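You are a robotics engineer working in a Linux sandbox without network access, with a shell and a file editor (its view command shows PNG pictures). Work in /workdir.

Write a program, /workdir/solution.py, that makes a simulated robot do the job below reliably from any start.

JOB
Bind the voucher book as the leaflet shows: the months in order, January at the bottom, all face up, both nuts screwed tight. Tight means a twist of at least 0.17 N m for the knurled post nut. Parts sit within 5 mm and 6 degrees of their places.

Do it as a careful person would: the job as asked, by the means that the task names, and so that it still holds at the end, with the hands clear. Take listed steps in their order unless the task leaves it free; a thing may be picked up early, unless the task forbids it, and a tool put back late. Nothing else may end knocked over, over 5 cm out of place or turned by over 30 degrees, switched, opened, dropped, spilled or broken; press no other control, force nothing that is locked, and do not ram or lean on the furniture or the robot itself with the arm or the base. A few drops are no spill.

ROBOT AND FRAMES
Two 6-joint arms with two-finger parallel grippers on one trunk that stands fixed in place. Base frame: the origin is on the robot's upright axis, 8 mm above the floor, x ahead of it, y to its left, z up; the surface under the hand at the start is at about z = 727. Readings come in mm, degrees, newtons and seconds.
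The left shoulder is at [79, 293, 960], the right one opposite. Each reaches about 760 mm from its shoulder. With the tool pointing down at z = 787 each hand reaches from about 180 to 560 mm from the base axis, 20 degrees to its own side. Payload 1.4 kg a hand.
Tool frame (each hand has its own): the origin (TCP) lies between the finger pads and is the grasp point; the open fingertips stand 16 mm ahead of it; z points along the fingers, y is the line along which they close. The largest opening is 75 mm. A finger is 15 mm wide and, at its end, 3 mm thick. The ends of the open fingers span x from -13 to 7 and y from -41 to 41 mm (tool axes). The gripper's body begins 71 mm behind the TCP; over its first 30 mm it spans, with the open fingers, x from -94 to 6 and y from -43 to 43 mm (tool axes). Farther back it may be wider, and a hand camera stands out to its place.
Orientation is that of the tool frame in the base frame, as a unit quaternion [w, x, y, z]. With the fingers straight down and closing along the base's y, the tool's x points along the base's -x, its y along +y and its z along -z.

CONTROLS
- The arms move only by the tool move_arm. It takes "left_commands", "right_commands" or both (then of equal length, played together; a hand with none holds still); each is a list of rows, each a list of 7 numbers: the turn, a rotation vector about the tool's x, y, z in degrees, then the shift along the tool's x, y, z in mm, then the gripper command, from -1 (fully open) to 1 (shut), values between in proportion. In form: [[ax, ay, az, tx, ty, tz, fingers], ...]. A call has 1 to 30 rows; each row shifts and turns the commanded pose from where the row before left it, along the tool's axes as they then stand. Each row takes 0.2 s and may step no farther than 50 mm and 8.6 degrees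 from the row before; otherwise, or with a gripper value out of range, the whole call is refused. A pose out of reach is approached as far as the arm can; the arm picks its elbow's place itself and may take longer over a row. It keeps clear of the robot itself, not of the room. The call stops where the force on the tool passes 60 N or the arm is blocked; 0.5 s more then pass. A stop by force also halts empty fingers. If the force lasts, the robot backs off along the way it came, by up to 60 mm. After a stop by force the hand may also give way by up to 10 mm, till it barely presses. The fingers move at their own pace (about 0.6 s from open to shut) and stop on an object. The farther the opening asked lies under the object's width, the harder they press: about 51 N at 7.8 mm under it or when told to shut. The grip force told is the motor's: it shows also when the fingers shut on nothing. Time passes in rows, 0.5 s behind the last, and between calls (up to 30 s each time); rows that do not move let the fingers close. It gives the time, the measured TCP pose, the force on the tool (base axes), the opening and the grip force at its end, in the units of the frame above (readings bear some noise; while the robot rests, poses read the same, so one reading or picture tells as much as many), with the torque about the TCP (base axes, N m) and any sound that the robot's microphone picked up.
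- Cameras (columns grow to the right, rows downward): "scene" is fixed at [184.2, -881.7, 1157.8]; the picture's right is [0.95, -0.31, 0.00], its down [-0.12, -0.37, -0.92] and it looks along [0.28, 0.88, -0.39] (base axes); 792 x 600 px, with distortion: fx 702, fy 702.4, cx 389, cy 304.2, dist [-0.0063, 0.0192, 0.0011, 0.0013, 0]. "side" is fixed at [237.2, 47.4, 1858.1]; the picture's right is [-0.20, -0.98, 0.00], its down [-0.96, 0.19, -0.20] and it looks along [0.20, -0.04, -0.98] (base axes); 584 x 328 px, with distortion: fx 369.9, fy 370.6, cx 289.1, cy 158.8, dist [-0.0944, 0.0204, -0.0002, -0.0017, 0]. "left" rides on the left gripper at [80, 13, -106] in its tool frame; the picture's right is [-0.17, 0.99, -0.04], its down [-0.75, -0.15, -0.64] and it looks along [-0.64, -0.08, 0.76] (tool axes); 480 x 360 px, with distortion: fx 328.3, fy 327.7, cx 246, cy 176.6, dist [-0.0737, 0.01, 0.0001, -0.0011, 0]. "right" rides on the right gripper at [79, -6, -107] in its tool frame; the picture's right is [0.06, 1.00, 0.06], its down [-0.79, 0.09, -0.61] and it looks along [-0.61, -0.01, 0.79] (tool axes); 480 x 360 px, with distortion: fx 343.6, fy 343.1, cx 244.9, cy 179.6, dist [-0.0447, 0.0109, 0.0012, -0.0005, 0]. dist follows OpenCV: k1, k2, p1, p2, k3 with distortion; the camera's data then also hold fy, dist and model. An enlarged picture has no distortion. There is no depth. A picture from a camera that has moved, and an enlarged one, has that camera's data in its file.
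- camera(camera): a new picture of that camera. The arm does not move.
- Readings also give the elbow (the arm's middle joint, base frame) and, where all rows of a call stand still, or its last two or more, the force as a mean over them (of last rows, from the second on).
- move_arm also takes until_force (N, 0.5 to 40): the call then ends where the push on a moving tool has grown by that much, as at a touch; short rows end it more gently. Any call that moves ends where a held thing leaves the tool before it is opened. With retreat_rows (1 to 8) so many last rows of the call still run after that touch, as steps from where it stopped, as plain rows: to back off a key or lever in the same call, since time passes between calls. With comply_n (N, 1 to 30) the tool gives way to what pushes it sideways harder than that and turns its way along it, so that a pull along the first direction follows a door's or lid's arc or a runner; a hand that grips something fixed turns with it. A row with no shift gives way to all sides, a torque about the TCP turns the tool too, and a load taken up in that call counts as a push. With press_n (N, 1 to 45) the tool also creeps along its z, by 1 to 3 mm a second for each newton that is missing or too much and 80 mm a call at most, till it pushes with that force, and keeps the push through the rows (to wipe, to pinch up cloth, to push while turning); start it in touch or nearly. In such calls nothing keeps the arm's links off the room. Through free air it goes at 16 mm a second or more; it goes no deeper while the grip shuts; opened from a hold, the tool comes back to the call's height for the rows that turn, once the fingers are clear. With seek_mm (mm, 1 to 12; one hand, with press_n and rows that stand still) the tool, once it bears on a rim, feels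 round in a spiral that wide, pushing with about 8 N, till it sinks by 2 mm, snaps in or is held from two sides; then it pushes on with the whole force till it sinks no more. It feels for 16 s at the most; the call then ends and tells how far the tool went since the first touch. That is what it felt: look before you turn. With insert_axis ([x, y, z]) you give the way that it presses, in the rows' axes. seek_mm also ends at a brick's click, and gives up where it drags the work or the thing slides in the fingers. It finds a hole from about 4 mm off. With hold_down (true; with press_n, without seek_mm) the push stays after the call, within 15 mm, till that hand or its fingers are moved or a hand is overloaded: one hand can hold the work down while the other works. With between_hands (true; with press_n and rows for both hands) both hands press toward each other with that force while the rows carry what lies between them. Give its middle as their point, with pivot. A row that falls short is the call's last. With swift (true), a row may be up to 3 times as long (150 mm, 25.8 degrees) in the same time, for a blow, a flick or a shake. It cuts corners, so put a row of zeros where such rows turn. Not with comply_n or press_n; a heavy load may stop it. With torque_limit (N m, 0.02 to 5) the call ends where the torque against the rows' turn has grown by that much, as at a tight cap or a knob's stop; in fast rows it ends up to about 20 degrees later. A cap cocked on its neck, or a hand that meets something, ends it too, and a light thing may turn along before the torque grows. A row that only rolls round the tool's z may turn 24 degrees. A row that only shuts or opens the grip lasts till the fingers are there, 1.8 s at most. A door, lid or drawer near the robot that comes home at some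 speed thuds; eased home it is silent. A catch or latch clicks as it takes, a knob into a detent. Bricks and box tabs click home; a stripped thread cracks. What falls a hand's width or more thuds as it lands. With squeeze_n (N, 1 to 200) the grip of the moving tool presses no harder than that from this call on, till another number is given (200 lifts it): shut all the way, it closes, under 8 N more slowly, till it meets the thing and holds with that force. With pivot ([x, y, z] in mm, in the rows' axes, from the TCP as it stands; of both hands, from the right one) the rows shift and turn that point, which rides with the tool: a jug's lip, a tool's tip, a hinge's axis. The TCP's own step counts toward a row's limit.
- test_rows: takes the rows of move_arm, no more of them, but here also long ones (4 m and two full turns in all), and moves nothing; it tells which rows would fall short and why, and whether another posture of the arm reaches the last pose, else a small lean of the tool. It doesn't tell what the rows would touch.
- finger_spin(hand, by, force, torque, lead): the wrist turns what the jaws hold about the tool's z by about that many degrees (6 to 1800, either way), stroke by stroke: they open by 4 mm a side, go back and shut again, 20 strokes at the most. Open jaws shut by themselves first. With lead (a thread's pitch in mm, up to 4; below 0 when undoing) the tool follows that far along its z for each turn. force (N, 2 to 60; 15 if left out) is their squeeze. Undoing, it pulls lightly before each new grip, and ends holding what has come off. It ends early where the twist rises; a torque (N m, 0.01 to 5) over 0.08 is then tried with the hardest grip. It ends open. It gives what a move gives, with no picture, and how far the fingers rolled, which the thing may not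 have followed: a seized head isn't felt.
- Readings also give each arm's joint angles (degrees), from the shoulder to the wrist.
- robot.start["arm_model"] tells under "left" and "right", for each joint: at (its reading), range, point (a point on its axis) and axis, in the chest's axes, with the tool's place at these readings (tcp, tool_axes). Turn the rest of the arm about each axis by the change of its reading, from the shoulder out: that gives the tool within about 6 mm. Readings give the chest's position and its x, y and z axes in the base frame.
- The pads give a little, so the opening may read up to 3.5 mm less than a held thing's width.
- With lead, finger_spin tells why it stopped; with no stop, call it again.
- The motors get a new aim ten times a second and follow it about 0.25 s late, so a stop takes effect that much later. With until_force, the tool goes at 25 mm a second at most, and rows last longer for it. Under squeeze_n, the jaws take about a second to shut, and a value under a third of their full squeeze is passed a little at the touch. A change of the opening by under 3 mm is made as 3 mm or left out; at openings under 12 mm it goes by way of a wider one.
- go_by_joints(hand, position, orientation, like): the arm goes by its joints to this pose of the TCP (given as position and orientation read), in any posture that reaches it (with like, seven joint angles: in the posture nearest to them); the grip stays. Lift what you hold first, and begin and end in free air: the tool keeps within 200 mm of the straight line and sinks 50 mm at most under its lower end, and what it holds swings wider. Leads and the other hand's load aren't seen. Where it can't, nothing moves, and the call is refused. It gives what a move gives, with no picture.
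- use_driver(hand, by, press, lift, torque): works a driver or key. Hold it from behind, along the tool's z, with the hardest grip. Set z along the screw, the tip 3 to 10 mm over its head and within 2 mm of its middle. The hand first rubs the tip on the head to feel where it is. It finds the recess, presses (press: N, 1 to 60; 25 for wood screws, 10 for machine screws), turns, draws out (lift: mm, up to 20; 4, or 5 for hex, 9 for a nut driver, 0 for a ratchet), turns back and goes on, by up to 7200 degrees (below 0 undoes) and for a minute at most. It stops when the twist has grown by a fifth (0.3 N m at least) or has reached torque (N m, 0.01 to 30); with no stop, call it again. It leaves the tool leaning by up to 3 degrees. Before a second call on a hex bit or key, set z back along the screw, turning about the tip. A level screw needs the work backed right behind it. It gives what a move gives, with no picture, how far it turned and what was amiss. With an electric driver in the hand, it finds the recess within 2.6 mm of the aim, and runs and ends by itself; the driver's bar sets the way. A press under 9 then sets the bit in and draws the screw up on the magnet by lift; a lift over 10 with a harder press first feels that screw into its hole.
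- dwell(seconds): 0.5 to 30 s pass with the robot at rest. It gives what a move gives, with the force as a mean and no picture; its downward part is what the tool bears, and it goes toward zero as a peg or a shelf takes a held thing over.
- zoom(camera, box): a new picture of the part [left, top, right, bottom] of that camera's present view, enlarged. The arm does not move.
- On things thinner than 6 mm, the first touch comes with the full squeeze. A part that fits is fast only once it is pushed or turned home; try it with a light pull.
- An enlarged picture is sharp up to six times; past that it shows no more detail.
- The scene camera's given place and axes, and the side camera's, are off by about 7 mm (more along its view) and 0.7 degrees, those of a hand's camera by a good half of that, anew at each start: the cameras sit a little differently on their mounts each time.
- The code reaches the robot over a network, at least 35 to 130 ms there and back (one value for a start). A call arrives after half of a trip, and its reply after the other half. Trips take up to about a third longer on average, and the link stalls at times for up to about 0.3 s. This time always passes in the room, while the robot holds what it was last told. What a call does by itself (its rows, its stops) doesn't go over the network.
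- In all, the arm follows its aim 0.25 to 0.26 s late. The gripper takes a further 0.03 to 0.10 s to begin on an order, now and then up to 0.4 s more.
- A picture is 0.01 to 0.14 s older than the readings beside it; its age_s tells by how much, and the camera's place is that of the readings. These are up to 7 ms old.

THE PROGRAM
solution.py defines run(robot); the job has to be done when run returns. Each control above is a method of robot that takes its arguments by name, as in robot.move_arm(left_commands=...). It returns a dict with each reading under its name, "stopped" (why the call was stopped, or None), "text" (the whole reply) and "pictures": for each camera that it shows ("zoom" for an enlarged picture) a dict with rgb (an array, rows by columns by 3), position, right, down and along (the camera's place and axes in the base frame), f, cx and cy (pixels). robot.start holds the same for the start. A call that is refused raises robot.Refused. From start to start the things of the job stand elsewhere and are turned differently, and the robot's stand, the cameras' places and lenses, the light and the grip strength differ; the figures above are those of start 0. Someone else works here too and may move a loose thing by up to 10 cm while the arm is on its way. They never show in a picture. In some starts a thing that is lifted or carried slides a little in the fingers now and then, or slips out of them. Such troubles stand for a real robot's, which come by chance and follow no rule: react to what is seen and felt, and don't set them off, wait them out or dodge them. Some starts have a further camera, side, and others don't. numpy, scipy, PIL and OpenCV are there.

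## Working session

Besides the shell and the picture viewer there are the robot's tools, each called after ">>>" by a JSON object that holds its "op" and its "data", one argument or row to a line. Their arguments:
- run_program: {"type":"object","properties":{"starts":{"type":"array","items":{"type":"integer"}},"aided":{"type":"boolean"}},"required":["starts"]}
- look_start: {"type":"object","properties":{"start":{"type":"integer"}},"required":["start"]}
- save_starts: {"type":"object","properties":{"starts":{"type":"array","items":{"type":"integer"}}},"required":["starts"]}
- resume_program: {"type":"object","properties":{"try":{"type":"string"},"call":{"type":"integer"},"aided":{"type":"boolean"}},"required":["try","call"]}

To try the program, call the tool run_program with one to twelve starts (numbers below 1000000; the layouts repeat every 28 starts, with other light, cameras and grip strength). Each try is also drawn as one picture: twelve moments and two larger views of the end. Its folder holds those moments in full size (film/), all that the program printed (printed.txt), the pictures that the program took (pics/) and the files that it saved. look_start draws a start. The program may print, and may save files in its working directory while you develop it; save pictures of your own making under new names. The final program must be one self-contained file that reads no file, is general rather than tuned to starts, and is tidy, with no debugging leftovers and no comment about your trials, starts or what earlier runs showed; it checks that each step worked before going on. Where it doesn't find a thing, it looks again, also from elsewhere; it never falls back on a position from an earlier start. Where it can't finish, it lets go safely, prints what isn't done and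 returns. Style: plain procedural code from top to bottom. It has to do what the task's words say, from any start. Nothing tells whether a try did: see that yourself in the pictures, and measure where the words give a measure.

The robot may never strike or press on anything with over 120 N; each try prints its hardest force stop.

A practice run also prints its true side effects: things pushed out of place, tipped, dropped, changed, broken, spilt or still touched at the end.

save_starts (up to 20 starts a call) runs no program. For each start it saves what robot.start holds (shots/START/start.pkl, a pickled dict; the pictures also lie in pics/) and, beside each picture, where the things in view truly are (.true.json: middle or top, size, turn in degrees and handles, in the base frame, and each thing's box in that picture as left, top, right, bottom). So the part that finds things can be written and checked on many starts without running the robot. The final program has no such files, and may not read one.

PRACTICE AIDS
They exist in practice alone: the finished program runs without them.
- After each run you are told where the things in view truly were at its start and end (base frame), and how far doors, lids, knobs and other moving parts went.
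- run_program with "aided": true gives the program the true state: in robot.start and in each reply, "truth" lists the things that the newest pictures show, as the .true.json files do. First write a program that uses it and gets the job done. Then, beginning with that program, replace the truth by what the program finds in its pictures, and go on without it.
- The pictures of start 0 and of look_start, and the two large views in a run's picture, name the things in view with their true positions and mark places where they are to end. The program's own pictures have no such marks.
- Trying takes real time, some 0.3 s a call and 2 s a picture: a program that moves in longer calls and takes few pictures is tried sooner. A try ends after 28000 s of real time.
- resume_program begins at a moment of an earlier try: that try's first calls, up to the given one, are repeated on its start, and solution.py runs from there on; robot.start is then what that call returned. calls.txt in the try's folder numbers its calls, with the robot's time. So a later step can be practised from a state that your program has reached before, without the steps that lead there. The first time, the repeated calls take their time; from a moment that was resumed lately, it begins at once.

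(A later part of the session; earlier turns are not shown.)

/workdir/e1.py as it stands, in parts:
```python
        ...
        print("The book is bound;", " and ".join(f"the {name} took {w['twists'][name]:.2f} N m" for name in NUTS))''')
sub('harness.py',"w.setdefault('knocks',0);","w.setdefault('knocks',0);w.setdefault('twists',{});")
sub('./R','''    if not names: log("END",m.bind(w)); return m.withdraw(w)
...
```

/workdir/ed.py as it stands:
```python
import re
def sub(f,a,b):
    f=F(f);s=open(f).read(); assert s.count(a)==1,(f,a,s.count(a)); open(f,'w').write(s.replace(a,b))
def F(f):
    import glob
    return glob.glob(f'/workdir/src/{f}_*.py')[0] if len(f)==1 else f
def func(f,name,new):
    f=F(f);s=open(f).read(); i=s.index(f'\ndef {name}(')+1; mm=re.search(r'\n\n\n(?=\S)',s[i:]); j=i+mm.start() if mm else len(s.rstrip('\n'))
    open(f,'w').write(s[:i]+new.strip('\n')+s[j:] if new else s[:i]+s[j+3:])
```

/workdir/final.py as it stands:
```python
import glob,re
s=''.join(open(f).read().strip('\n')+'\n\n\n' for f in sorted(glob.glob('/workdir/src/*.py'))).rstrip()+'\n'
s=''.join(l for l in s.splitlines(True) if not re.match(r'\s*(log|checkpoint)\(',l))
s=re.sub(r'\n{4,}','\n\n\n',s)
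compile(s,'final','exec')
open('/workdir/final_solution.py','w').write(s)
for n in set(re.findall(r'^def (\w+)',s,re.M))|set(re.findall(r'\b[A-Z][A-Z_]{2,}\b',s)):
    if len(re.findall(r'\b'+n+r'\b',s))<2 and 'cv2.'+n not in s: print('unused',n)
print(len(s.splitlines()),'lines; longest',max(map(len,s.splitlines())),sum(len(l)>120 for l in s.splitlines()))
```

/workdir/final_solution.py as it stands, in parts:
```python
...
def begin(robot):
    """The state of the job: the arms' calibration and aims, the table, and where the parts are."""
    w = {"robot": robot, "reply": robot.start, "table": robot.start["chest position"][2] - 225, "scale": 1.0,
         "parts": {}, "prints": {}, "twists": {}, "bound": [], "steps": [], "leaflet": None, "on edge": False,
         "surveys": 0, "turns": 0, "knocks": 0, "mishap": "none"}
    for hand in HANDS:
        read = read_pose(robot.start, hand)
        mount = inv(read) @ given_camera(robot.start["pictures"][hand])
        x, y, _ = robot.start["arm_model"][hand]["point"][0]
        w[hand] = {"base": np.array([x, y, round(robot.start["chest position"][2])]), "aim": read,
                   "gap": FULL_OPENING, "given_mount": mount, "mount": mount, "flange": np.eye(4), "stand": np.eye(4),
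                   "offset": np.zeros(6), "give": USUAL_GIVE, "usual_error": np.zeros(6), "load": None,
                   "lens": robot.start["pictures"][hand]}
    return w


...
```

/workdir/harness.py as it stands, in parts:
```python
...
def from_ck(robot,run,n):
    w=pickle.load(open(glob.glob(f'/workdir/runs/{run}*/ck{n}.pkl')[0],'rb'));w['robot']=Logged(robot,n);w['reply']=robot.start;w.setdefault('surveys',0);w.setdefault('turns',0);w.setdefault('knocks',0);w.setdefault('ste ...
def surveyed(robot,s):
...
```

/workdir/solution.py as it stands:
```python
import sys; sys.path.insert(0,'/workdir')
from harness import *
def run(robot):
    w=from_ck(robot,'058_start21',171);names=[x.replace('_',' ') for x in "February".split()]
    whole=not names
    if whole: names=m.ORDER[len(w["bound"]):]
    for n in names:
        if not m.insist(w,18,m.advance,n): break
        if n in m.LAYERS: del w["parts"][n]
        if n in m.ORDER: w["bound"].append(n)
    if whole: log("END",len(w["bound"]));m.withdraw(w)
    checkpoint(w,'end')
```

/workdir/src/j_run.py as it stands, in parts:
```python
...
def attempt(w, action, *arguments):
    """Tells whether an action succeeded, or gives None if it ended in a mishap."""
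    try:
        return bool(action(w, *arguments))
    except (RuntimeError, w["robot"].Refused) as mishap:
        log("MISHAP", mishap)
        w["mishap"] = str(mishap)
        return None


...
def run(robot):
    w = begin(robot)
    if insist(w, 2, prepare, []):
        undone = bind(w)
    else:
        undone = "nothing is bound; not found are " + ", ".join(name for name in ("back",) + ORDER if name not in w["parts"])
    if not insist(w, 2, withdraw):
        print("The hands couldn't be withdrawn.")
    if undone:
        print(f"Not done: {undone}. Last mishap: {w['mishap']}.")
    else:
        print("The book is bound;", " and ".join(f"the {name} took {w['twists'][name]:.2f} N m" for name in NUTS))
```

```bash
cd /workdir && python - <<'F'
from ed import *
sub('d','''"surveys": 0, "turns": 0, "knocks": 0, "mishap": "none"}''','''"surveys": 0, "turns": 0, "knocks": 0, "mishaps": []}''')
sub('j','''        w["mishap"] = str(mishap)
''','''        w["mishaps"].append(str(mishap).split(";")[0])
''')
sub('j','''        print(f"Not done: {undone}. Last mishap: {w['mishap']}.")
''','''        print(f"Not done: {undone}.")
''')
s=open('src/j_run.py').read().rstrip('\n')+'''
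    if w["mishaps"]:
        print("Mishaps on the way:", "; ".join(w["mishaps"]))
'''
open('src/j_run.py','w').write(s)
sub('harness.py',"w.setdefault('mishap','')","w.setdefault('mishaps',[])")
F
grep -n mishap src/*.py | cut -c1-140; python final.py && cp final_solution.py solution.py && cp -r src bak/src_062 && cp solution.py bak/final_062.py && tail -22 solution.py && python -c "
import importlib.util as u
s=u.spec_from_file_location('s','solution.py');m=u.module_from_spec(s);s.loader.exec_module(m);print('imports fine')"; sed -n '/^def push(/,/^def see_bar/p' solution.py
```

```text
src/d_survey.py:7:         "surveys": 0, "turns": 0, "knocks": 0, "mishaps": []}
src/j_run.py:78:    """Tells whether an action succeeded, or gives None if it ended in a mishap."""
src/j_run.py:81:    except (RuntimeError, w["robot"].Refused) as mishap:
src/j_run.py:82:        log("MISHAP", mishap)
src/j_run.py:83:        w["mishaps"].append(str(mishap).split(";")[0])
src/j_run.py:88:    """Repeats an action till it succeeds, and frees the hands after each mishap."""
src/j_run.py:132:    if w["mishaps"]:
src/j_run.py:133:        print("Mishaps on the way:", "; ".join(w["mishaps"]))
unused run
1981 lines; longest 144 34
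        if not insist(w, MOST_STEPS, advance, name):
            return "not bound are " + ", ".join(ORDER[count:])
        if name in LAYERS:
            del w["parts"][name]
        w["bound"].append(name)
    return None


def run(robot):
    w = begin(robot)
    if insist(w, 2, prepare, []):
        undone = bind(w)
    else:
        undone = "nothing is bound; not found are " + ", ".join(name for name in ("back",) + ORDER if name not in w["parts"])
    if not insist(w, 2, withdraw):
        print("The hands couldn't be withdrawn.")
    if undone:
        print(f"Not done: {undone}.")
    else:
        print("The book is bound;", " and ".join(f"the {name} took {w['twists'][name]:.2f} N m" for name in NUTS))
    if w["mishaps"]:
        print("Mishaps on the way:", "; ".join(w["mishaps"]))
imports fine
def push(w, hand, name, way, end, press):
    most = 4 + press
    fingers(w, hand, 0, squeeze_n=200)
    travel(w, hand, shifted(way[0], LIFT * UP))
    w["parts"][name] = end
    # Fingers that come down on top of the part begin once more, farther back.
    for start in (way[0], shifted(way[0], 1.2 * (way[0] - way[1])[:3, 3])):
        straight(w, hand, shifted(start, 14 * UP))
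        trim(w, hand)
        straight(w, hand, shifted(start, -press * UP), 6)
        if (here(w, hand) - start)[2, 3] < 5:
            break
    for pose in way[1:]:
        straight(w, hand, shifted(pose, -press * UP), 6)
        trim(w, hand, 0.3, (1, 1, 0))
        # Leaning fingers that are pushed tip first can wedge on the table.
        press -= max(0, w["reply"][hand + "_wrist_force"][2] - most) / 2
    straight(w, hand, shifted(way[-1], 0.5 * (way[-2] - way[-1])[:3, 3] + 6 * UP))
    rise(w, hand)
    trim(w, hand)


# ---------------------------------------------------------------- binding

def see_bar_ends(w, picture, seen):
```

>>> {"op": "run_program", "data": {
  "starts": [113,114,116,118,120,122,123,125,126,127,130,131]
}}

```text
start 113: the program ran to its end; ended at 1648 s after 1032 calls; force stops 0; side effects: none; picture: runs/062_start113/film.png
truly, at the start (base frame, mm): voucher book back middle [502.0, 35.0, 793.0], turned -94.0 degrees; january receipt bundle middle [533.0, -154.0, 738.0], turned -98.0 degrees; february receipt bundle middle [728.0, 327.0, 738.0], turned -80.0 degrees; march receipt bundle middle [355.0, -328.0, 738.0], turned -104.0 degrees; april receipt bundle middle [506.0, 204.0, 738.0], turned -95.0 degrees; may receipt bundle middle [681.0, -341.0, 738.0], turned -92.0 degrees; june receipt bundle middle [391.0, 409.0, 738.0], turned -82.0 degrees; july receipt bundle middle [364.0, -155.0, 738.0], turned -120.0 degrees; august receipt bundle middle [635.0, 264.0, 738.0], turned -88.0 degrees; september receipt bundle middle [387.0, 150.0, 738.0], turned -71.0 degrees; october receipt bundle middle [537.0, -350.0, 738.0], turned -118.0 degrees; november receipt bundle middle [572.0, 439.0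, 738.0], turned -96.0 degrees; december receipt bundle middle [632.0, -151.0, 738.0], turned -73.0 degrees; voucher book cover middle [602.0, 45.0, 747.0], turned -97.0 degrees; clamp bar middle [663.0, 38.0, 749.0], turned -99.0 degrees; knurled post nut middle [426.0, 35.0, 741.0], turned -114.0 degrees
truly, at the end (base frame, mm): voucher book back middle [285.0, 23.0, 793.0], turned -113.0 degrees; january receipt bundle middle [287.0, 23.0, 744.0], turned -114.0 degrees; february receipt bundle middle [288.0, 23.0, 752.0], turned -113.0 degrees; march receipt bundle middle [288.0, 21.0, 759.0], turned -113.0 degrees; april receipt bundle middle [288.0, 24.0, 767.0], turned -113.0 degrees; may receipt bundle middle [288.0, 23.0, 775.0], turned -113.0 degrees; june receipt bundle middle [288.0, 21.0, 782.0], turned -113.0 degrees; july receipt bundle middle [288.0, 24.0, 790.0], turned -113.0 degrees; august receipt bundle middle [288.0, 24.0, 797.0], turned -113.0 degrees; september receipt bundle middle [288.0, 20.0, 805.0], turned -113.0 degrees; october receipt bundle middle [287.0, 24.0, 812.0], turned -113.0 degrees; november receipt bundle middle [288.0, 24.0, 820.0], turned -113.0 degrees; december receipt bundle middle [288.0, 20.0, 828.0], turned -114.0 degrees; voucher book cover middle [286.0, 25.0, 833.0], turned -114.0 degrees; clamp bar middle [302.0, 18.0, 839.0], turned -114.0 degrees; knurled post nut middle [316.0, 53.0, 849.0], turned -103.0 degrees
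The book is bound; the first nut took 0.47 N m and the second nut took 0.46 N m
Mishaps on the way: the fingers missed first nut

start 114: the program ran to its end; ended at 1600 s after 924 calls; force stops 0; side effects: none; picture: runs/062_start114/film.png
truly, at the start (base frame, mm): voucher book back middle [509.0, 62.0, 805.0], turned -91.0 degrees; january receipt bundle middle [538.0, -153.0, 747.0], turned -91.0 degrees; february receipt bundle middle [673.0, 381.0, 747.0], turned -90.0 degrees; march receipt bundle middle [413.0, -368.0, 747.0], turned -120.0 degrees; april receipt bundle middle [549.0, 230.0, 747.0], turned -97.0 degrees; may receipt bundle middle [659.0, -347.0, 747.0], turned -127.0 degrees; june receipt bundle middle [397.0, 392.0, 747.0], turned -103.0 degrees; july receipt bundle middle [360.0, -108.0, 747.0], turned -100.0 degrees; august receipt bundle middle [656.0, 219.0, 747.0], turned -86.0 degrees; september receipt bundle middle [397.0, 217.0, 747.0], turned -104.0 degrees; october receipt bundle middle [528.0, -321.0, 747.0], turned -94.0 degrees; november receipt bundle middle [548.0, 420.0, 747.0], turned -61.0 degrees; december receipt bundle middle [642.0, -165.0, 747.0], turned -109.0 degrees; voucher book cover middle [618.0, 17.0, 756.0], turned -116.0 degrees; clamp bar middle [683.0, 1.0, 758.0], turned -100.0 degrees; knurled post nut middle [418.0, 29.0, 750.0], turned -75.0 degrees
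truly, at the end (base frame, mm): voucher book back middle [282.0, 50.0, 805.0], turned -105.0 degrees; january receipt bundle middle [287.0, 51.0, 754.0], turned -105.0 degrees; february receipt bundle middle [287.0, 50.0, 762.0], turned -105.0 degrees; march receipt bundle middle [285.0, 49.0, 770.0], turned -105.0 degrees; april receipt bundle middle [285.0, 51.0, 778.0], turned -105.0 degrees; may receipt bundle middle [286.0, 51.0, 786.0], turned -106.0 degrees; june receipt bundle middle [286.0, 49.0, 794.0], turned -106.0 degrees; july receipt bundle middle [286.0, 51.0, 802.0], turned -106.0 degrees; august receipt bundle middle [286.0, 51.0, 810.0], turned -106.0 degrees; september receipt bundle middle [285.0, 49.0, 818.0], turned -106.0 degrees; october receipt bundle middle [287.0, 52.0, 825.0], turned -105.0 degrees; november receipt bundle middle [285.0, 50.0, 833.0], turned -105.0 degrees; december receipt bundle middle [286.0, 48.0, 841.0], turned -105.0 degrees; voucher book cover middle [283.0, 53.0, 847.0], turned -106.0 degrees; clamp bar middle [299.0, 47.0, 853.0], turned -105.0 degrees; knurled post nut middle [290.0, 9.0, 864.0], turned -141.0 degrees
The book is bound; the first nut took 0.79 N m and the second nut took 0.86 N m
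Mishaps on the way: stopped in row 5 (right hand): the held thing left the tool; stopped in row 3 (right hand): the held thing left the tool; June slipped; stopped in row 6 (left hand): the held thing left the tool

start 116: the program ran to its end; ended at 1458 s after 916 calls; force stops 0; side effects: none; picture: runs/062_start116/film.png
truly, at the start (base frame, mm): voucher book back middle [481.0, 113.0, 799.0], turned -87.0 degrees; january receipt bundle middle [549.0, -80.0, 746.0], turned -85.0 degrees; february receipt bundle middle [705.0, 427.0, 746.0], turned -109.0 degrees; march receipt bundle middle [355.0, -225.0, 746.0], turned -52.0 degrees; april receipt bundle middle [517.0, 306.0, 746.0], turned -85.0 degrees; may receipt bundle middle [667.0, -248.0, 746.0], turned -87.0 degrees; june receipt bundle middle [368.0, 431.0, 746.0], turned -82.0 degrees; july receipt bundle middle [463.0, -100.0, 746.0], turned -76.0 degrees; august receipt bundle middle [609.0, 296.0, 746.0], turned -82.0 degrees; september receipt bundle middle [401.0, 282.0, 746.0], turned -85.0 degrees; october receipt bundle middle [553.0, -268.0, 746.0], turned -102.0 degrees; november receipt bundle middle [473.0, 478.0, 746.0], turned -87.0 degrees; december receipt bundle middle [649.0, -86.0, 746.0], turned -73.0 degrees; voucher book cover middle [604.0, 118.0, 756.0], turned -90.0 degrees; clamp bar middle [646.0, 166.0, 758.0], turned -79.0 degrees; knurled post nut middle [390.0, 95.0, 748.0], turned -108.0 degrees
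truly, at the end (base frame, mm): voucher book back middle [320.0, 211.0, 799.0], turned -107.0 degrees; january receipt bundle middle [322.0, 212.0, 752.0], turned -107.0 degrees; february receipt bundle middle [324.0, 212.0, 760.0], turned -107.0 degrees; march receipt bundle middle [323.0, 210.0, 767.0], turned -107.0 degrees; april receipt bundle middle [322.0, 211.0, 774.0], turned -107.0 degrees; may receipt bundle middle [323.0, 212.0, 782.0], turned -108.0 degrees; june receipt bundle middle [323.0, 208.0, 789.0], turned -108.0 degrees; july receipt bundle middle [321.0, 211.0, 797.0], turned -107.0 degrees; august receipt bundle middle [324.0, 212.0, 804.0], turned -107.0 degrees; september receipt bundle middle [323.0, 208.0, 811.0], turned -107.0 degrees; october receipt bundle middle [323.0, 212.0, 819.0], turned -107.0 degrees; november receipt bundle middle [323.0, 212.0, 826.0], turned -107.0 degrees; december receipt bundle middle [324.0, 208.0, 834.0], turned -107.0 degrees; voucher book cover middle [321.0, 212.0, 839.0], turned -107.0 degrees; clamp bar middle [336.0, 208.0, 845.0], turned -107.0 degrees; knurled post nut middle [347.0, 243.0, 855.0], turned -111.0 degrees
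The book is bound; the first nut took 0.62 N m and the second nut took 0.57 N m
Mishaps on the way: stopped in row 8 (left hand): the held thing left the tool; stopped in row 3 (left hand): the held thing left the tool

start 118: the program ran to its end; ended at 1907 s after 1194 calls; force stops 0; side effects: none; picture: runs/062_start118/film.png
truly, at the start (base frame, mm): voucher book back middle [500.0, -22.0, 799.0], turned -89.0 degrees; january receipt bundle middle [527.0, -197.0, 739.0], turned -97.0 degrees; february receipt bundle middle [793.0, 213.0, 739.0], turned -130.0 degrees; march receipt bundle middle [295.0, -359.0, 739.0], turned -73.0 degrees; april receipt bundle middle [565.0, 158.0, 739.0], turned -97.0 degrees; may receipt bundle middle [536.0, -427.0, 739.0], turned -102.0 degrees; june receipt bundle middle [441.0, 349.0, 739.0], turned -87.0 degrees; july receipt bundle middle [347.0, -181.0, 739.0], turned -94.0 degrees; august receipt bundle middle [667.0, 170.0, 739.0], turned -97.0 degrees; september receipt bundle middle [423.0, 175.0, 739.0], turned -99.0 degrees; october receipt bundle middle [423.0, -394.0, 739.0], turned -114.0 degrees; november receipt bundle middle [668.0, 340.0, 739.0], turned -89.0 degrees; december receipt bundle middle [617.0, -222.0, 739.0], turned -90.0 degrees; voucher book cover middle [639.0, -16.0, 748.0], turned -107.0 degrees; clamp bar middle [704.0, -38.0, 750.0], turned -110.0 degrees; knurled post nut middle [419.0, 52.0, 742.0], turned -91.0 degrees
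truly, at the end (base frame, mm): voucher book back middle [339.0, 230.0, 799.0], turned -107.0 degrees; january receipt bundle middle [344.0, 231.0, 747.0], turned -107.0 degrees; february receipt bundle middle [343.0, 230.0, 755.0], turned -107.0 degrees; march receipt bundle middle [343.0, 229.0, 763.0], turned -107.0 degrees; april receipt bundle middle [344.0, 232.0, 771.0], turned -107.0 degrees; may receipt bundle middle [343.0, 230.0, 780.0], turned -107.0 degrees; june receipt bundle middle [342.0, 229.0, 788.0], turned -108.0 degrees; july receipt bundle middle [344.0, 232.0, 796.0], turned -108.0 degrees; august receipt bundle middle [342.0, 230.0, 805.0], turned -108.0 degrees; september receipt bundle middle [342.0, 230.0, 813.0], turned -108.0 degrees; october receipt bundle middle [344.0, 233.0, 821.0], turned -108.0 degrees; november receipt bundle middle [342.0, 231.0, 829.0], turned -108.0 degrees; december receipt bundle middle [341.0, 229.0, 838.0], turned -107.0 degrees; voucher book cover middle [340.0, 234.0, 844.0], turned -107.0 degrees; clamp bar middle [358.0, 228.0, 850.0], turned -107.0 degrees; knurled post nut middle [370.0, 267.0, 862.0], turned 5.0 degrees
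The book is bound; the first nut took 0.55 N m and the second nut took 0.61 N m
Mishaps on the way: stopped in row 3 (right hand): the held thing left the tool; the fingers missed cover

start 120: the program ran to its end; ended at 1744 s after 1059 calls; force stops 0; side effects: none; picture: runs/062_start120/film.png
truly, at the start (base frame, mm): voucher book back middle [483.0, 30.0, 806.0], turned -86.0 degrees; january receipt bundle middle [526.0, -161.0, 745.0], turned -91.0 degrees; february receipt bundle middle [738.0, 376.0, 745.0], turned -65.0 degrees; march receipt bundle middle [307.0, -323.0, 745.0], turned -62.0 degrees; april receipt bundle middle [519.0, 211.0, 745.0], turned -92.0 degrees; may receipt bundle middle [638.0, -341.0, 745.0], turned -65.0 degrees; june receipt bundle middle [359.0, 398.0, 745.0], turned -95.0 degrees; july receipt bundle middle [388.0, -159.0, 745.0], turned -85.0 degrees; august receipt bundle middle [650.0, 213.0, 745.0], turned -103.0 degrees; september receipt bundle middle [387.0, 219.0, 745.0], turned -107.0 degrees; october receipt bundle middle [480.0, -373.0, 745.0], turned -97.0 degrees; november receipt bundle middle [514.0, 419.0, 745.0], turned -74.0 degrees; december receipt bundle middle [637.0, -141.0, 745.0], turned -96.0 degrees; voucher book cover middle [589.0, 22.0, 754.0], turned 87.0 degrees; clamp bar middle [654.0, 20.0, 756.0], turned -96.0 degrees; knurled post nut middle [374.0, 21.0, 748.0], turned -88.0 degrees
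truly, at the end (base frame, mm): voucher book back middle [290.0, 62.0, 806.0], turned -134.0 degrees; january receipt bundle middle [291.0, 63.0, 752.0], turned -134.0 degrees; february receipt bundle middle [293.0, 63.0, 761.0], turned -134.0 degrees; march receipt bundle middle [293.0, 60.0, 769.0], turned -134.0 degrees; april receipt bundle middle [291.0, 63.0, 778.0], turned -134.0 degrees; may receipt bundle middle [292.0, 62.0, 786.0], turned -134.0 degrees; june receipt bundle middle [293.0, 60.0, 794.0], turned -134.0 degrees; july receipt bundle middle [291.0, 63.0, 803.0], turned -134.0 degrees; august receipt bundle middle [292.0, 62.0, 811.0], turned -134.0 degrees; september receipt bundle middle [293.0, 60.0, 819.0], turned -134.0 degrees; october receipt bundle middle [290.0, 63.0, 828.0], turned -134.0 degrees; november receipt bundle middle [293.0, 63.0, 836.0], turned -134.0 degrees; december receipt bundle middle [292.0, 61.0, 845.0], turned -135.0 degrees; voucher book cover middle [293.0, 64.0, 851.0], turned -135.0 degrees; clamp bar middle [306.0, 51.0, 857.0], turned -134.0 degrees; knurled post nut middle [276.0, 21.0, 869.0], turned 24.0 degrees
The book is bound; the first nut took 0.55 N m and the second nut took 0.53 N m
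Mishaps on the way: stopped in row 5 (left hand): the held thing left the tool; stopped in row 4 (left hand): the held thing left the tool

start 122: the program ran to its end; ended at 1618 s after 987 calls; force stops 0; side effects: none; picture: runs/062_start122/film.png
truly, at the start (base frame, mm): voucher book back middle [511.0, 96.0, 790.0], turned -88.0 degrees; january receipt bundle middle [552.0, -117.0, 732.0], turned -83.0 degrees; february receipt bundle middle [673.0, 467.0, 732.0], turned -106.0 degrees; march receipt bundle middle [386.0, -296.0, 732.0], turned -60.0 degrees; april receipt bundle middle [521.0, 298.0, 732.0], turned -92.0 degrees; may receipt bundle middle [697.0, -277.0, 732.0], turned -93.0 degrees; june receipt bundle middle [399.0, 452.0, 732.0], turned -85.0 degrees; july receipt bundle middle [417.0, -112.0, 732.0], turned -63.0 degrees; august receipt bundle middle [642.0, 262.0, 732.0], turned -92.0 degrees; september receipt bundle middle [381.0, 181.0, 732.0], turned -54.0 degrees; october receipt bundle middle [571.0, -324.0, 732.0], turned -118.0 degrees; november receipt bundle middle [550.0, 473.0, 732.0], turned -105.0 degrees; december receipt bundle middle [657.0, -86.0, 732.0], turned -69.0 degrees; voucher book cover middle [610.0, 90.0, 741.0], turned 91.0 degrees; clamp bar middle [676.0, 85.0, 743.0], turned 77.0 degrees; knurled post nut middle [380.0, 88.0, 735.0], turned -111.0 degrees
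truly, at the end (base frame, mm): voucher book back middle [292.0, 59.0, 790.0], turned -127.0 degrees; january receipt bundle middle [292.0, 61.0, 739.0], turned -127.0 degrees; february receipt bundle middle [293.0, 60.0, 747.0], turned -127.0 degrees; march receipt bundle middle [294.0, 56.0, 755.0], turned -127.0 degrees; april receipt bundle middle [291.0, 59.0, 763.0], turned -127.0 degrees; may receipt bundle middle [294.0, 60.0, 771.0], turned -127.0 degrees; june receipt bundle middle [295.0, 57.0, 779.0], turned -127.0 degrees; july receipt bundle middle [292.0, 60.0, 787.0], turned -127.0 degrees; august receipt bundle middle [294.0, 60.0, 795.0], turned -127.0 degrees; september receipt bundle middle [294.0, 58.0, 803.0], turned -127.0 degrees; october receipt bundle middle [292.0, 60.0, 811.0], turned -127.0 degrees; november receipt bundle middle [294.0, 59.0, 819.0], turned -127.0 degrees; december receipt bundle middle [294.0, 57.0, 827.0], turned -127.0 degrees; voucher book cover middle [293.0, 60.0, 833.0], turned -127.0 degrees; clamp bar middle [308.0, 49.0, 839.0], turned 53.0 degrees; knurled post nut middle [332.0, 81.0, 850.0], turned -100.0 degrees
The book is bound; the first nut took 0.89 N m and the second nut took 0.56 N m
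Mishaps on the way: stopped in row 2 (left hand): the held thing left the tool

start 123: the program ran to its end; ended at 1640 s after 1047 calls; force stops 0; side effects: none; picture: runs/062_start123/film.png
truly, at the start (base frame, mm): voucher book back middle [519.0, 93.0, 798.0], turned -83.0 degrees; january receipt bundle middle [544.0, -119.0, 740.0], turned -91.0 degrees; february receipt bundle middle [642.0, 425.0, 740.0], turned -84.0 degrees; march receipt bundle middle [395.0, -323.0, 740.0], turned -91.0 degrees; april receipt bundle middle [501.0, 277.0, 740.0], turned -113.0 degrees; may receipt bundle middle [686.0, -285.0, 740.0], turned -86.0 degrees; june receipt bundle middle [334.0, 418.0, 740.0], turned -122.0 degrees; july receipt bundle middle [371.0, -107.0, 740.0], turned -73.0 degrees; august receipt bundle middle [633.0, 264.0, 740.0], turned -92.0 degrees; september receipt bundle middle [312.0, 151.0, 740.0], turned -92.0 degrees; october receipt bundle middle [568.0, -315.0, 740.0], turned -97.0 degrees; november receipt bundle middle [526.0, 439.0, 740.0], turned -91.0 degrees; december receipt bundle middle [649.0, -121.0, 740.0], turned -74.0 degrees; voucher book cover middle [635.0, 85.0, 750.0], turned 83.0 degrees; clamp bar middle [693.0, 78.0, 752.0], turned 82.0 degrees; knurled post nut middle [361.0, 19.0, 743.0], turned -129.0 degrees
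truly, at the end (base frame, mm): voucher book back middle [385.0, 303.0, 798.0], turned -111.0 degrees; january receipt bundle middle [387.0, 304.0, 747.0], turned -110.0 degrees; february receipt bundle middle [389.0, 304.0, 755.0], turned -111.0 degrees; march receipt bundle middle [388.0, 301.0, 763.0], turned -111.0 degrees; april receipt bundle middle [388.0, 304.0, 771.0], turned -111.0 degrees; may receipt bundle middle [389.0, 304.0, 779.0], turned -111.0 degrees; june receipt bundle middle [389.0, 301.0, 787.0], turned -111.0 degrees; july receipt bundle middle [388.0, 305.0, 795.0], turned -111.0 degrees; august receipt bundle middle [389.0, 305.0, 803.0], turned -111.0 degrees; september receipt bundle middle [389.0, 301.0, 811.0], turned -111.0 degrees; october receipt bundle middle [387.0, 305.0, 819.0], turned -112.0 degrees; november receipt bundle middle [388.0, 304.0, 827.0], turned -112.0 degrees; december receipt bundle middle [389.0, 301.0, 835.0], turned -111.0 degrees; voucher book cover middle [386.0, 306.0, 841.0], turned -111.0 degrees; clamp bar middle [403.0, 299.0, 847.0], turned 69.0 degrees; knurled post nut middle [388.0, 262.0, 858.0], turned 162.0 degrees
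The book is bound; the first nut took 0.53 N m and the second nut took 0.47 N m
Mishaps on the way: stopped in row 2 (left hand): the held thing left the tool

start 125: the program ran to its end; ended at 899 s after 424 calls; force stops 0; side effects: none; picture: runs/062_start125/film.png
truly, at the start (base frame, mm): voucher book back middle [500.0, 39.0, 789.0], turned -99.0 degrees; january receipt bundle middle [538.0, -156.0, 729.0], turned -91.0 degrees; february receipt bundle middle [679.0, 405.0, 729.0], turned -81.0 degrees; march receipt bundle middle [384.0, -332.0, 729.0], turned -82.0 degrees; april receipt bundle middle [554.0, 205.0, 729.0], turned -97.0 degrees; may receipt bundle middle [662.0, -354.0, 729.0], turned -115.0 degrees; june receipt bundle middle [457.0, 394.0, 729.0], turned -106.0 degrees; july receipt bundle middle [386.0, -123.0, 729.0], turned -85.0 degrees; august receipt bundle middle [665.0, 213.0, 729.0], turned -90.0 degrees; september receipt bundle middle [450.0, 224.0, 729.0], turned -94.0 degrees; october receipt bundle middle [541.0, -361.0, 729.0], turned -109.0 degrees; november receipt bundle middle [572.0, 424.0, 729.0], turned -95.0 degrees; december receipt bundle middle [639.0, -165.0, 729.0], turned -103.0 degrees; voucher book cover middle [629.0, 31.0, 739.0], turned 72.0 degrees; clamp bar middle [698.0, 22.0, 741.0], turned -98.0 degrees; knurled post nut middle [439.0, 107.0, 732.0], turned -80.0 degrees
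truly, at the end (base frame, mm): voucher book back middle [336.0, 242.0, 789.0], turned -103.0 degrees; january receipt bundle middle [341.0, 244.0, 737.0], turned -103.0 degrees; february receipt bundle middle [339.0, 243.0, 745.0], turned -103.0 degrees; march receipt bundle middle [341.0, 241.0, 773.0], turned -104.0 degrees; april receipt bundle middle [554.0, 205.0, 729.0], turned -97.0 degrees; may receipt bundle middle [662.0, -354.0, 729.0], turned -115.0 degrees; june receipt bundle middle [457.0, 394.0, 729.0], turned -106.0 degrees; july receipt bundle middle [386.0, -123.0, 729.0], turned -85.0 degrees; august receipt bundle middle [665.0, 213.0, 729.0], turned -90.0 degrees; september receipt bundle middle [450.0, 224.0, 729.0], turned -94.0 degrees; october receipt bundle middle [541.0, -361.0, 729.0], turned -109.0 degrees; november receipt bundle middle [572.0, 424.0, 729.0], turned -95.0 degrees; december receipt bundle middle [639.0, -165.0, 729.0], turned -103.0 degrees; voucher book cover middle [629.0, 31.0, 739.0], turned 72.0 degrees; clamp bar middle [698.0, 22.0, 741.0], turned -98.0 degrees; knurled post nut middle [439.0, 107.0, 732.0], turned -80.0 degrees
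Not done: not bound are March, April, May, June, July, August, September, October, November, December, cover, bar, first nut, second nut.
Mishaps on the way: stopped in row 8 (left hand): the held thing left the tool

start 126: the program ran to its end; ended at 1651 s after 990 calls; force stops 0; side effects: none; picture: runs/062_start126/film.png
truly, at the start (base frame, mm): voucher book back middle [519.0, 96.0, 790.0], turned -86.0 degrees; january receipt bundle middle [582.0, -71.0, 735.0], turned -85.0 degrees; february receipt bundle middle [676.0, 498.0, 735.0], turned -76.0 degrees; march receipt bundle middle [407.0, -272.0, 735.0], turned -48.0 degrees; april receipt bundle middle [532.0, 301.0, 735.0], turned -83.0 degrees; may receipt bundle middle [712.0, -253.0, 735.0], turned -100.0 degrees; june receipt bundle middle [319.0, 451.0, 735.0], turned -108.0 degrees; july receipt bundle middle [379.0, -77.0, 735.0], turned -114.0 degrees; august receipt bundle middle [627.0, 321.0, 735.0], turned -87.0 degrees; september receipt bundle middle [422.0, 288.0, 735.0], turned -104.0 degrees; october receipt bundle middle [612.0, -277.0, 735.0], turned -82.0 degrees; november receipt bundle middle [520.0, 516.0, 735.0], turned -95.0 degrees; december receipt bundle middle [674.0, -92.0, 735.0], turned -82.0 degrees; voucher book cover middle [607.0, 149.0, 744.0], turned 103.0 degrees; clamp bar middle [677.0, 156.0, 746.0], turned -82.0 degrees; knurled post nut middle [415.0, 109.0, 738.0], turned -73.0 degrees
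truly, at the end (base frame, mm): voucher book back middle [327.0, 145.0, 790.0], turned -121.0 degrees; january receipt bundle middle [328.0, 146.0, 742.0], turned -121.0 degrees; february receipt bundle middle [330.0, 146.0, 749.0], turned -121.0 degrees; march receipt bundle middle [329.0, 145.0, 757.0], turned -121.0 degrees; april receipt bundle middle [327.0, 147.0, 765.0], turned -121.0 degrees; may receipt bundle middle [329.0, 147.0, 772.0], turned -121.0 degrees; june receipt bundle middle [330.0, 144.0, 780.0], turned -121.0 degrees; july receipt bundle middle [327.0, 146.0, 788.0], turned -121.0 degrees; august receipt bundle middle [329.0, 147.0, 795.0], turned -121.0 degrees; september receipt bundle middle [329.0, 144.0, 803.0], turned -121.0 degrees; october receipt bundle middle [327.0, 147.0, 810.0], turned -121.0 degrees; november receipt bundle middle [329.0, 147.0, 818.0], turned -121.0 degrees; december receipt bundle middle [330.0, 144.0, 826.0], turned -121.0 degrees; voucher book cover middle [328.0, 146.0, 831.0], turned -121.0 degrees; clamp bar middle [343.0, 137.0, 837.0], turned -121.0 degrees; knurled post nut middle [323.0, 105.0, 848.0], turned -34.0 degrees
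The book is bound; the first nut took 0.49 N m and the second nut took 0.53 N m
Mishaps on the way: the fingers missed February; the fingers missed February; stopped in row 23 (left hand): the held thing left the tool

start 127: the program ran to its end; ended at 1487 s after 901 calls; force stops 0; side effects: none; picture: runs/062_start127/film.png
truly, at the start (base frame, mm): voucher book back middle [487.0, 206.0, 804.0], turned -84.0 degrees; january receipt bundle middle [560.0, 6.0, 746.0], turned -78.0 degrees; february receipt bundle middle [558.0, 583.0, 746.0], turned -75.0 degrees; march receipt bundle middle [453.0, -187.0, 746.0], turned -112.0 degrees; april receipt bundle middle [437.0, 371.0, 746.0], turned -72.0 degrees; may receipt bundle middle [749.0, -106.0, 746.0], turned -82.0 degrees; june receipt bundle middle [284.0, 515.0, 746.0], turned -64.0 degrees; july receipt bundle middle [390.0, 52.0, 746.0], turned -108.0 degrees; august receipt bundle middle [579.0, 391.0, 746.0], turned -93.0 degrees; september receipt bundle middle [296.0, 283.0, 746.0], turned -68.0 degrees; october receipt bundle middle [604.0, -157.0, 746.0], turned -80.0 degrees; november receipt bundle middle [428.0, 552.0, 746.0], turned -71.0 degrees; december receipt bundle middle [644.0, 40.0, 746.0], turned -80.0 degrees; voucher book cover middle [594.0, 229.0, 756.0], turned 99.0 degrees; clamp bar middle [657.0, 239.0, 758.0], turned -81.0 degrees; knurled post nut middle [384.0, 227.0, 749.0], turned -55.0 degrees
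truly, at the end (base frame, mm): voucher book back middle [278.0, 65.0, 804.0], turned -122.0 degrees; january receipt bundle middle [278.0, 66.0, 753.0], turned -122.0 degrees; february receipt bundle middle [280.0, 66.0, 761.0], turned -122.0 degrees; march receipt bundle middle [281.0, 65.0, 769.0], turned -122.0 degrees; april receipt bundle middle [278.0, 66.0, 777.0], turned -122.0 degrees; may receipt bundle middle [281.0, 67.0, 785.0], turned -122.0 degrees; june receipt bundle middle [280.0, 64.0, 793.0], turned -122.0 degrees; july receipt bundle middle [276.0, 66.0, 801.0], turned -122.0 degrees; august receipt bundle middle [280.0, 67.0, 809.0], turned -122.0 degrees; september receipt bundle middle [281.0, 64.0, 817.0], turned -122.0 degrees; october receipt bundle middle [278.0, 66.0, 825.0], turned -122.0 degrees; november receipt bundle middle [280.0, 67.0, 833.0], turned -122.0 degrees; december receipt bundle middle [281.0, 64.0, 841.0], turned -122.0 degrees; voucher book cover middle [280.0, 67.0, 847.0], turned -122.0 degrees; clamp bar middle [295.0, 57.0, 853.0], turned -121.0 degrees; knurled post nut middle [273.0, 24.0, 864.0], turned 5.0 degrees
The book is bound; the first nut took 0.48 N m and the second nut took 0.54 N m
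Mishaps on the way: stopped in row 7 (left hand): the held thing left the tool

start 130: the program ran to its end; ended at 1546 s after 914 calls; force stops 0; side effects: none; picture: runs/062_start130/film.png
truly, at the start (base frame, mm): voucher book back middle [517.0, 27.0, 795.0], turned -89.0 degrees; january receipt bundle middle [549.0, -156.0, 735.0], turned -90.0 degrees; february receipt bundle middle [691.0, 407.0, 735.0], turned -112.0 degrees; march receipt bundle middle [340.0, -207.0, 735.0], turned -95.0 degrees; april receipt bundle middle [540.0, 219.0, 735.0], turned -90.0 degrees; may receipt bundle middle [588.0, -345.0, 735.0], turned -80.0 degrees; june receipt bundle middle [410.0, 417.0, 735.0], turned -115.0 degrees; july receipt bundle middle [451.0, -171.0, 735.0], turned -84.0 degrees; august receipt bundle middle [651.0, 197.0, 735.0], turned -89.0 degrees; september receipt bundle middle [421.0, 169.0, 735.0], turned -82.0 degrees; october receipt bundle middle [473.0, -343.0, 735.0], turned -78.0 degrees; november receipt bundle middle [551.0, 417.0, 735.0], turned -85.0 degrees; december receipt bundle middle [654.0, -157.0, 735.0], turned -84.0 degrees; voucher book cover middle [617.0, 24.0, 744.0], turned -90.0 degrees; clamp bar middle [686.0, 38.0, 746.0], turned 102.0 degrees; knurled post nut middle [403.0, 38.0, 738.0], turned -91.0 degrees
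truly, at the end (base frame, mm): voucher book back middle [325.0, 241.0, 795.0], turned -105.0 degrees; january receipt bundle middle [329.0, 242.0, 742.0], turned -105.0 degrees; february receipt bundle middle [328.0, 241.0, 750.0], turned -105.0 degrees; march receipt bundle middle [328.0, 239.0, 759.0], turned -106.0 degrees; april receipt bundle middle [329.0, 244.0, 767.0], turned -106.0 degrees; may receipt bundle middle [329.0, 242.0, 775.0], turned -106.0 degrees; june receipt bundle middle [329.0, 239.0, 784.0], turned -104.0 degrees; july receipt bundle middle [329.0, 243.0, 792.0], turned -104.0 degrees; august receipt bundle middle [329.0, 241.0, 801.0], turned -104.0 degrees; september receipt bundle middle [329.0, 240.0, 809.0], turned -104.0 degrees; october receipt bundle middle [329.0, 244.0, 817.0], turned -104.0 degrees; november receipt bundle middle [329.0, 242.0, 826.0], turned -105.0 degrees; december receipt bundle middle [329.0, 240.0, 834.0], turned -105.0 degrees; voucher book cover middle [326.0, 244.0, 840.0], turned -104.0 degrees; clamp bar middle [344.0, 239.0, 847.0], turned 75.0 degrees; knurled post nut middle [333.0, 198.0, 858.0], turned -92.0 degrees
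The book is bound; the first nut took 0.70 N m and the second nut took 0.93 N m
Mishaps on the way: May slipped; stopped in row 3 (left hand): the held thing left the tool

start 131: the program ran to its end; ended at 1660 s after 1021 calls; force stops 0; side effects: none; picture: runs/062_start131/film.png
truly, at the start (base frame, mm): voucher book back middle [503.0, -109.0, 785.0], turned -105.0 degrees; january receipt bundle middle [483.0, -288.0, 730.0], turned -105.0 degrees; february receipt bundle middle [774.0, 194.0, 730.0], turned -99.0 degrees; march receipt bundle middle [253.0, -404.0, 730.0], turned -89.0 degrees; april receipt bundle middle [504.0, 104.0, 730.0], turned -98.0 degrees; may receipt bundle middle [530.0, -468.0, 730.0], turned -120.0 degrees; june receipt bundle middle [416.0, 242.0, 730.0], turned -112.0 degrees; july receipt bundle middle [355.0, -252.0, 730.0], turned -87.0 degrees; august receipt bundle middle [673.0, 44.0, 730.0], turned -126.0 degrees; september receipt bundle middle [393.0, 45.0, 730.0], turned -102.0 degrees; october receipt bundle middle [424.0, -442.0, 730.0], turned -125.0 degrees; november receipt bundle middle [588.0, 243.0, 730.0], turned -132.0 degrees; december receipt bundle middle [582.0, -285.0, 730.0], turned -113.0 degrees; voucher book cover middle [611.0, -102.0, 739.0], turned -115.0 degrees; clamp bar middle [676.0, -130.0, 741.0], turned -112.0 degrees; knurled post nut middle [419.0, -76.0, 732.0], turned -68.0 degrees
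truly, at the end (base frame, mm): voucher book back middle [328.0, 234.0, 785.0], turned -105.0 degrees; january receipt bundle middle [328.0, 235.0, 736.0], turned -105.0 degrees; february receipt bundle middle [328.0, 235.0, 744.0], turned -105.0 degrees; march receipt bundle middle [327.0, 235.0, 752.0], turned -105.0 degrees; april receipt bundle middle [327.0, 236.0, 759.0], turned -105.0 degrees; may receipt bundle middle [328.0, 235.0, 767.0], turned -105.0 degrees; june receipt bundle middle [328.0, 235.0, 775.0], turned -105.0 degrees; july receipt bundle middle [328.0, 235.0, 782.0], turned -105.0 degrees; august receipt bundle middle [329.0, 234.0, 790.0], turned -105.0 degrees; september receipt bundle middle [329.0, 235.0, 797.0], turned -105.0 degrees; october receipt bundle middle [329.0, 235.0, 805.0], turned -105.0 degrees; november receipt bundle middle [329.0, 235.0, 813.0], turned -105.0 degrees; december receipt bundle middle [328.0, 234.0, 820.0], turned -105.0 degrees; voucher book cover middle [329.0, 237.0, 826.0], turned -105.0 degrees; clamp bar middle [344.0, 231.0, 832.0], turned -105.0 degrees; knurled post nut middle [335.0, 195.0, 842.0], turned -159.0 degrees
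The book is bound; the first nut took 0.49 N m and the second nut took 0.49 N m
Mishaps on the way: stopped in row 6 (left hand): the held thing left the tool; stopped in row 4 (right hand): the held thing left the tool; stopped in row 3 (right hand): the held thing left the tool; stopped in row 16 (right hand): the held thing left the tool
```

```bash
cd /workdir; ls runs/062_start125; ls runs/062_start125/pics | grep png | tail -62 | tr '\n' ' '; sed -n '190,260p' runs/062_start125/calls.txt | awk '{printf "%s:%s:%s ",$1,$2,substr($4,1,3)}'
```

```text
calls.txt
film
film.png
pics
printed.txt
solution.py
086_right.png 088_right.png 094_left.png 107_left.png 111_right.png 131_left.png 143_left.png 145_left.png 146_zoom.png 147_zoom.png 152_left.png 155_left.png 159_left.png 161_left.png 181_left.png 200_left.png 215_left.png 225_left.png 227_left.png 228_zoom.png 229_zoom.png 234_left.png 237_left.png 241_left.png 244_right.png 262_left.png 273_left.png 275_left.png 276_zoom.png 277_zoom.png 282_left.png 284_left.png 288_left.png 290_left.png 297_left.png 299_left.png 306_left.png 312_left.png 319_left.png 325_left.png 332_left.png 338_left.png 345_left.png 351_left.png 358_left.png 364_left.png 371_left.png 377_left.png 384_left.png 390_left.png 397_left.png 403_left.png 409_left.png 416_left.png 422_left.png 429_left.png 435_left.png 441_left.png 448_left.png 454_left.png 460_left.png 467_left.png 190:348.9:mov 191:354.2:mov 192:354.4:cam 193:355.6:mov 194:355.8:cam 195:356.0:zoo 196:356.1:zoo 197:357.4:mov 198:358.2:mov 199:359.1:mov 200:363.3:mov 201:363.4:cam 202:367.7:mov 203:367.9:cam 204:370.1:mov 205:371.6:mov 206:373.2:mov 207:373.4:cam 208:378.3:mov 209:381.5:mov 210:381.6:cam 211:388.6:mov 212:389.4:mov 213:390.9:mov 214:391.7:mov 215:392.6:mov 216:394.5:mov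 217:395.8:mov 218:400.2:mov 219:401.7:mov 220:403.3:mov 221:404.4:mov 222:411.1:mov 223:411.9:mov 224:418.6:mov 225:419.7:mov 226:419.8:cam 227:421.1:mov 228:422.0:mov 229:423.2:mov 230:424.0:mov 231:424.9:mov 232:425.7:mov 233:428.3:mov 234:429.5:mov 235:436.4:mov 236:436.5:cam 237:437.8:mov 238:437.9:cam 239:438.1:zoo 240:438.2:zoo 241:439.7:mov 242:440.5:mov 243:441.6:mov 244:445.8:mov 245:446.0:cam 246:450.3:mov 247:450.4:cam 248:453.0:mov 249:454.4:mov 250:456.1:mov 251:456.3:cam 252:457.9:mov 253:458.0:cam 254:460.4:mov 255:463.9:mov 256:468.1:mov 257:469.4:mov 258:473.1:mov 259:473.2:cam 260:475.7:mov 
```

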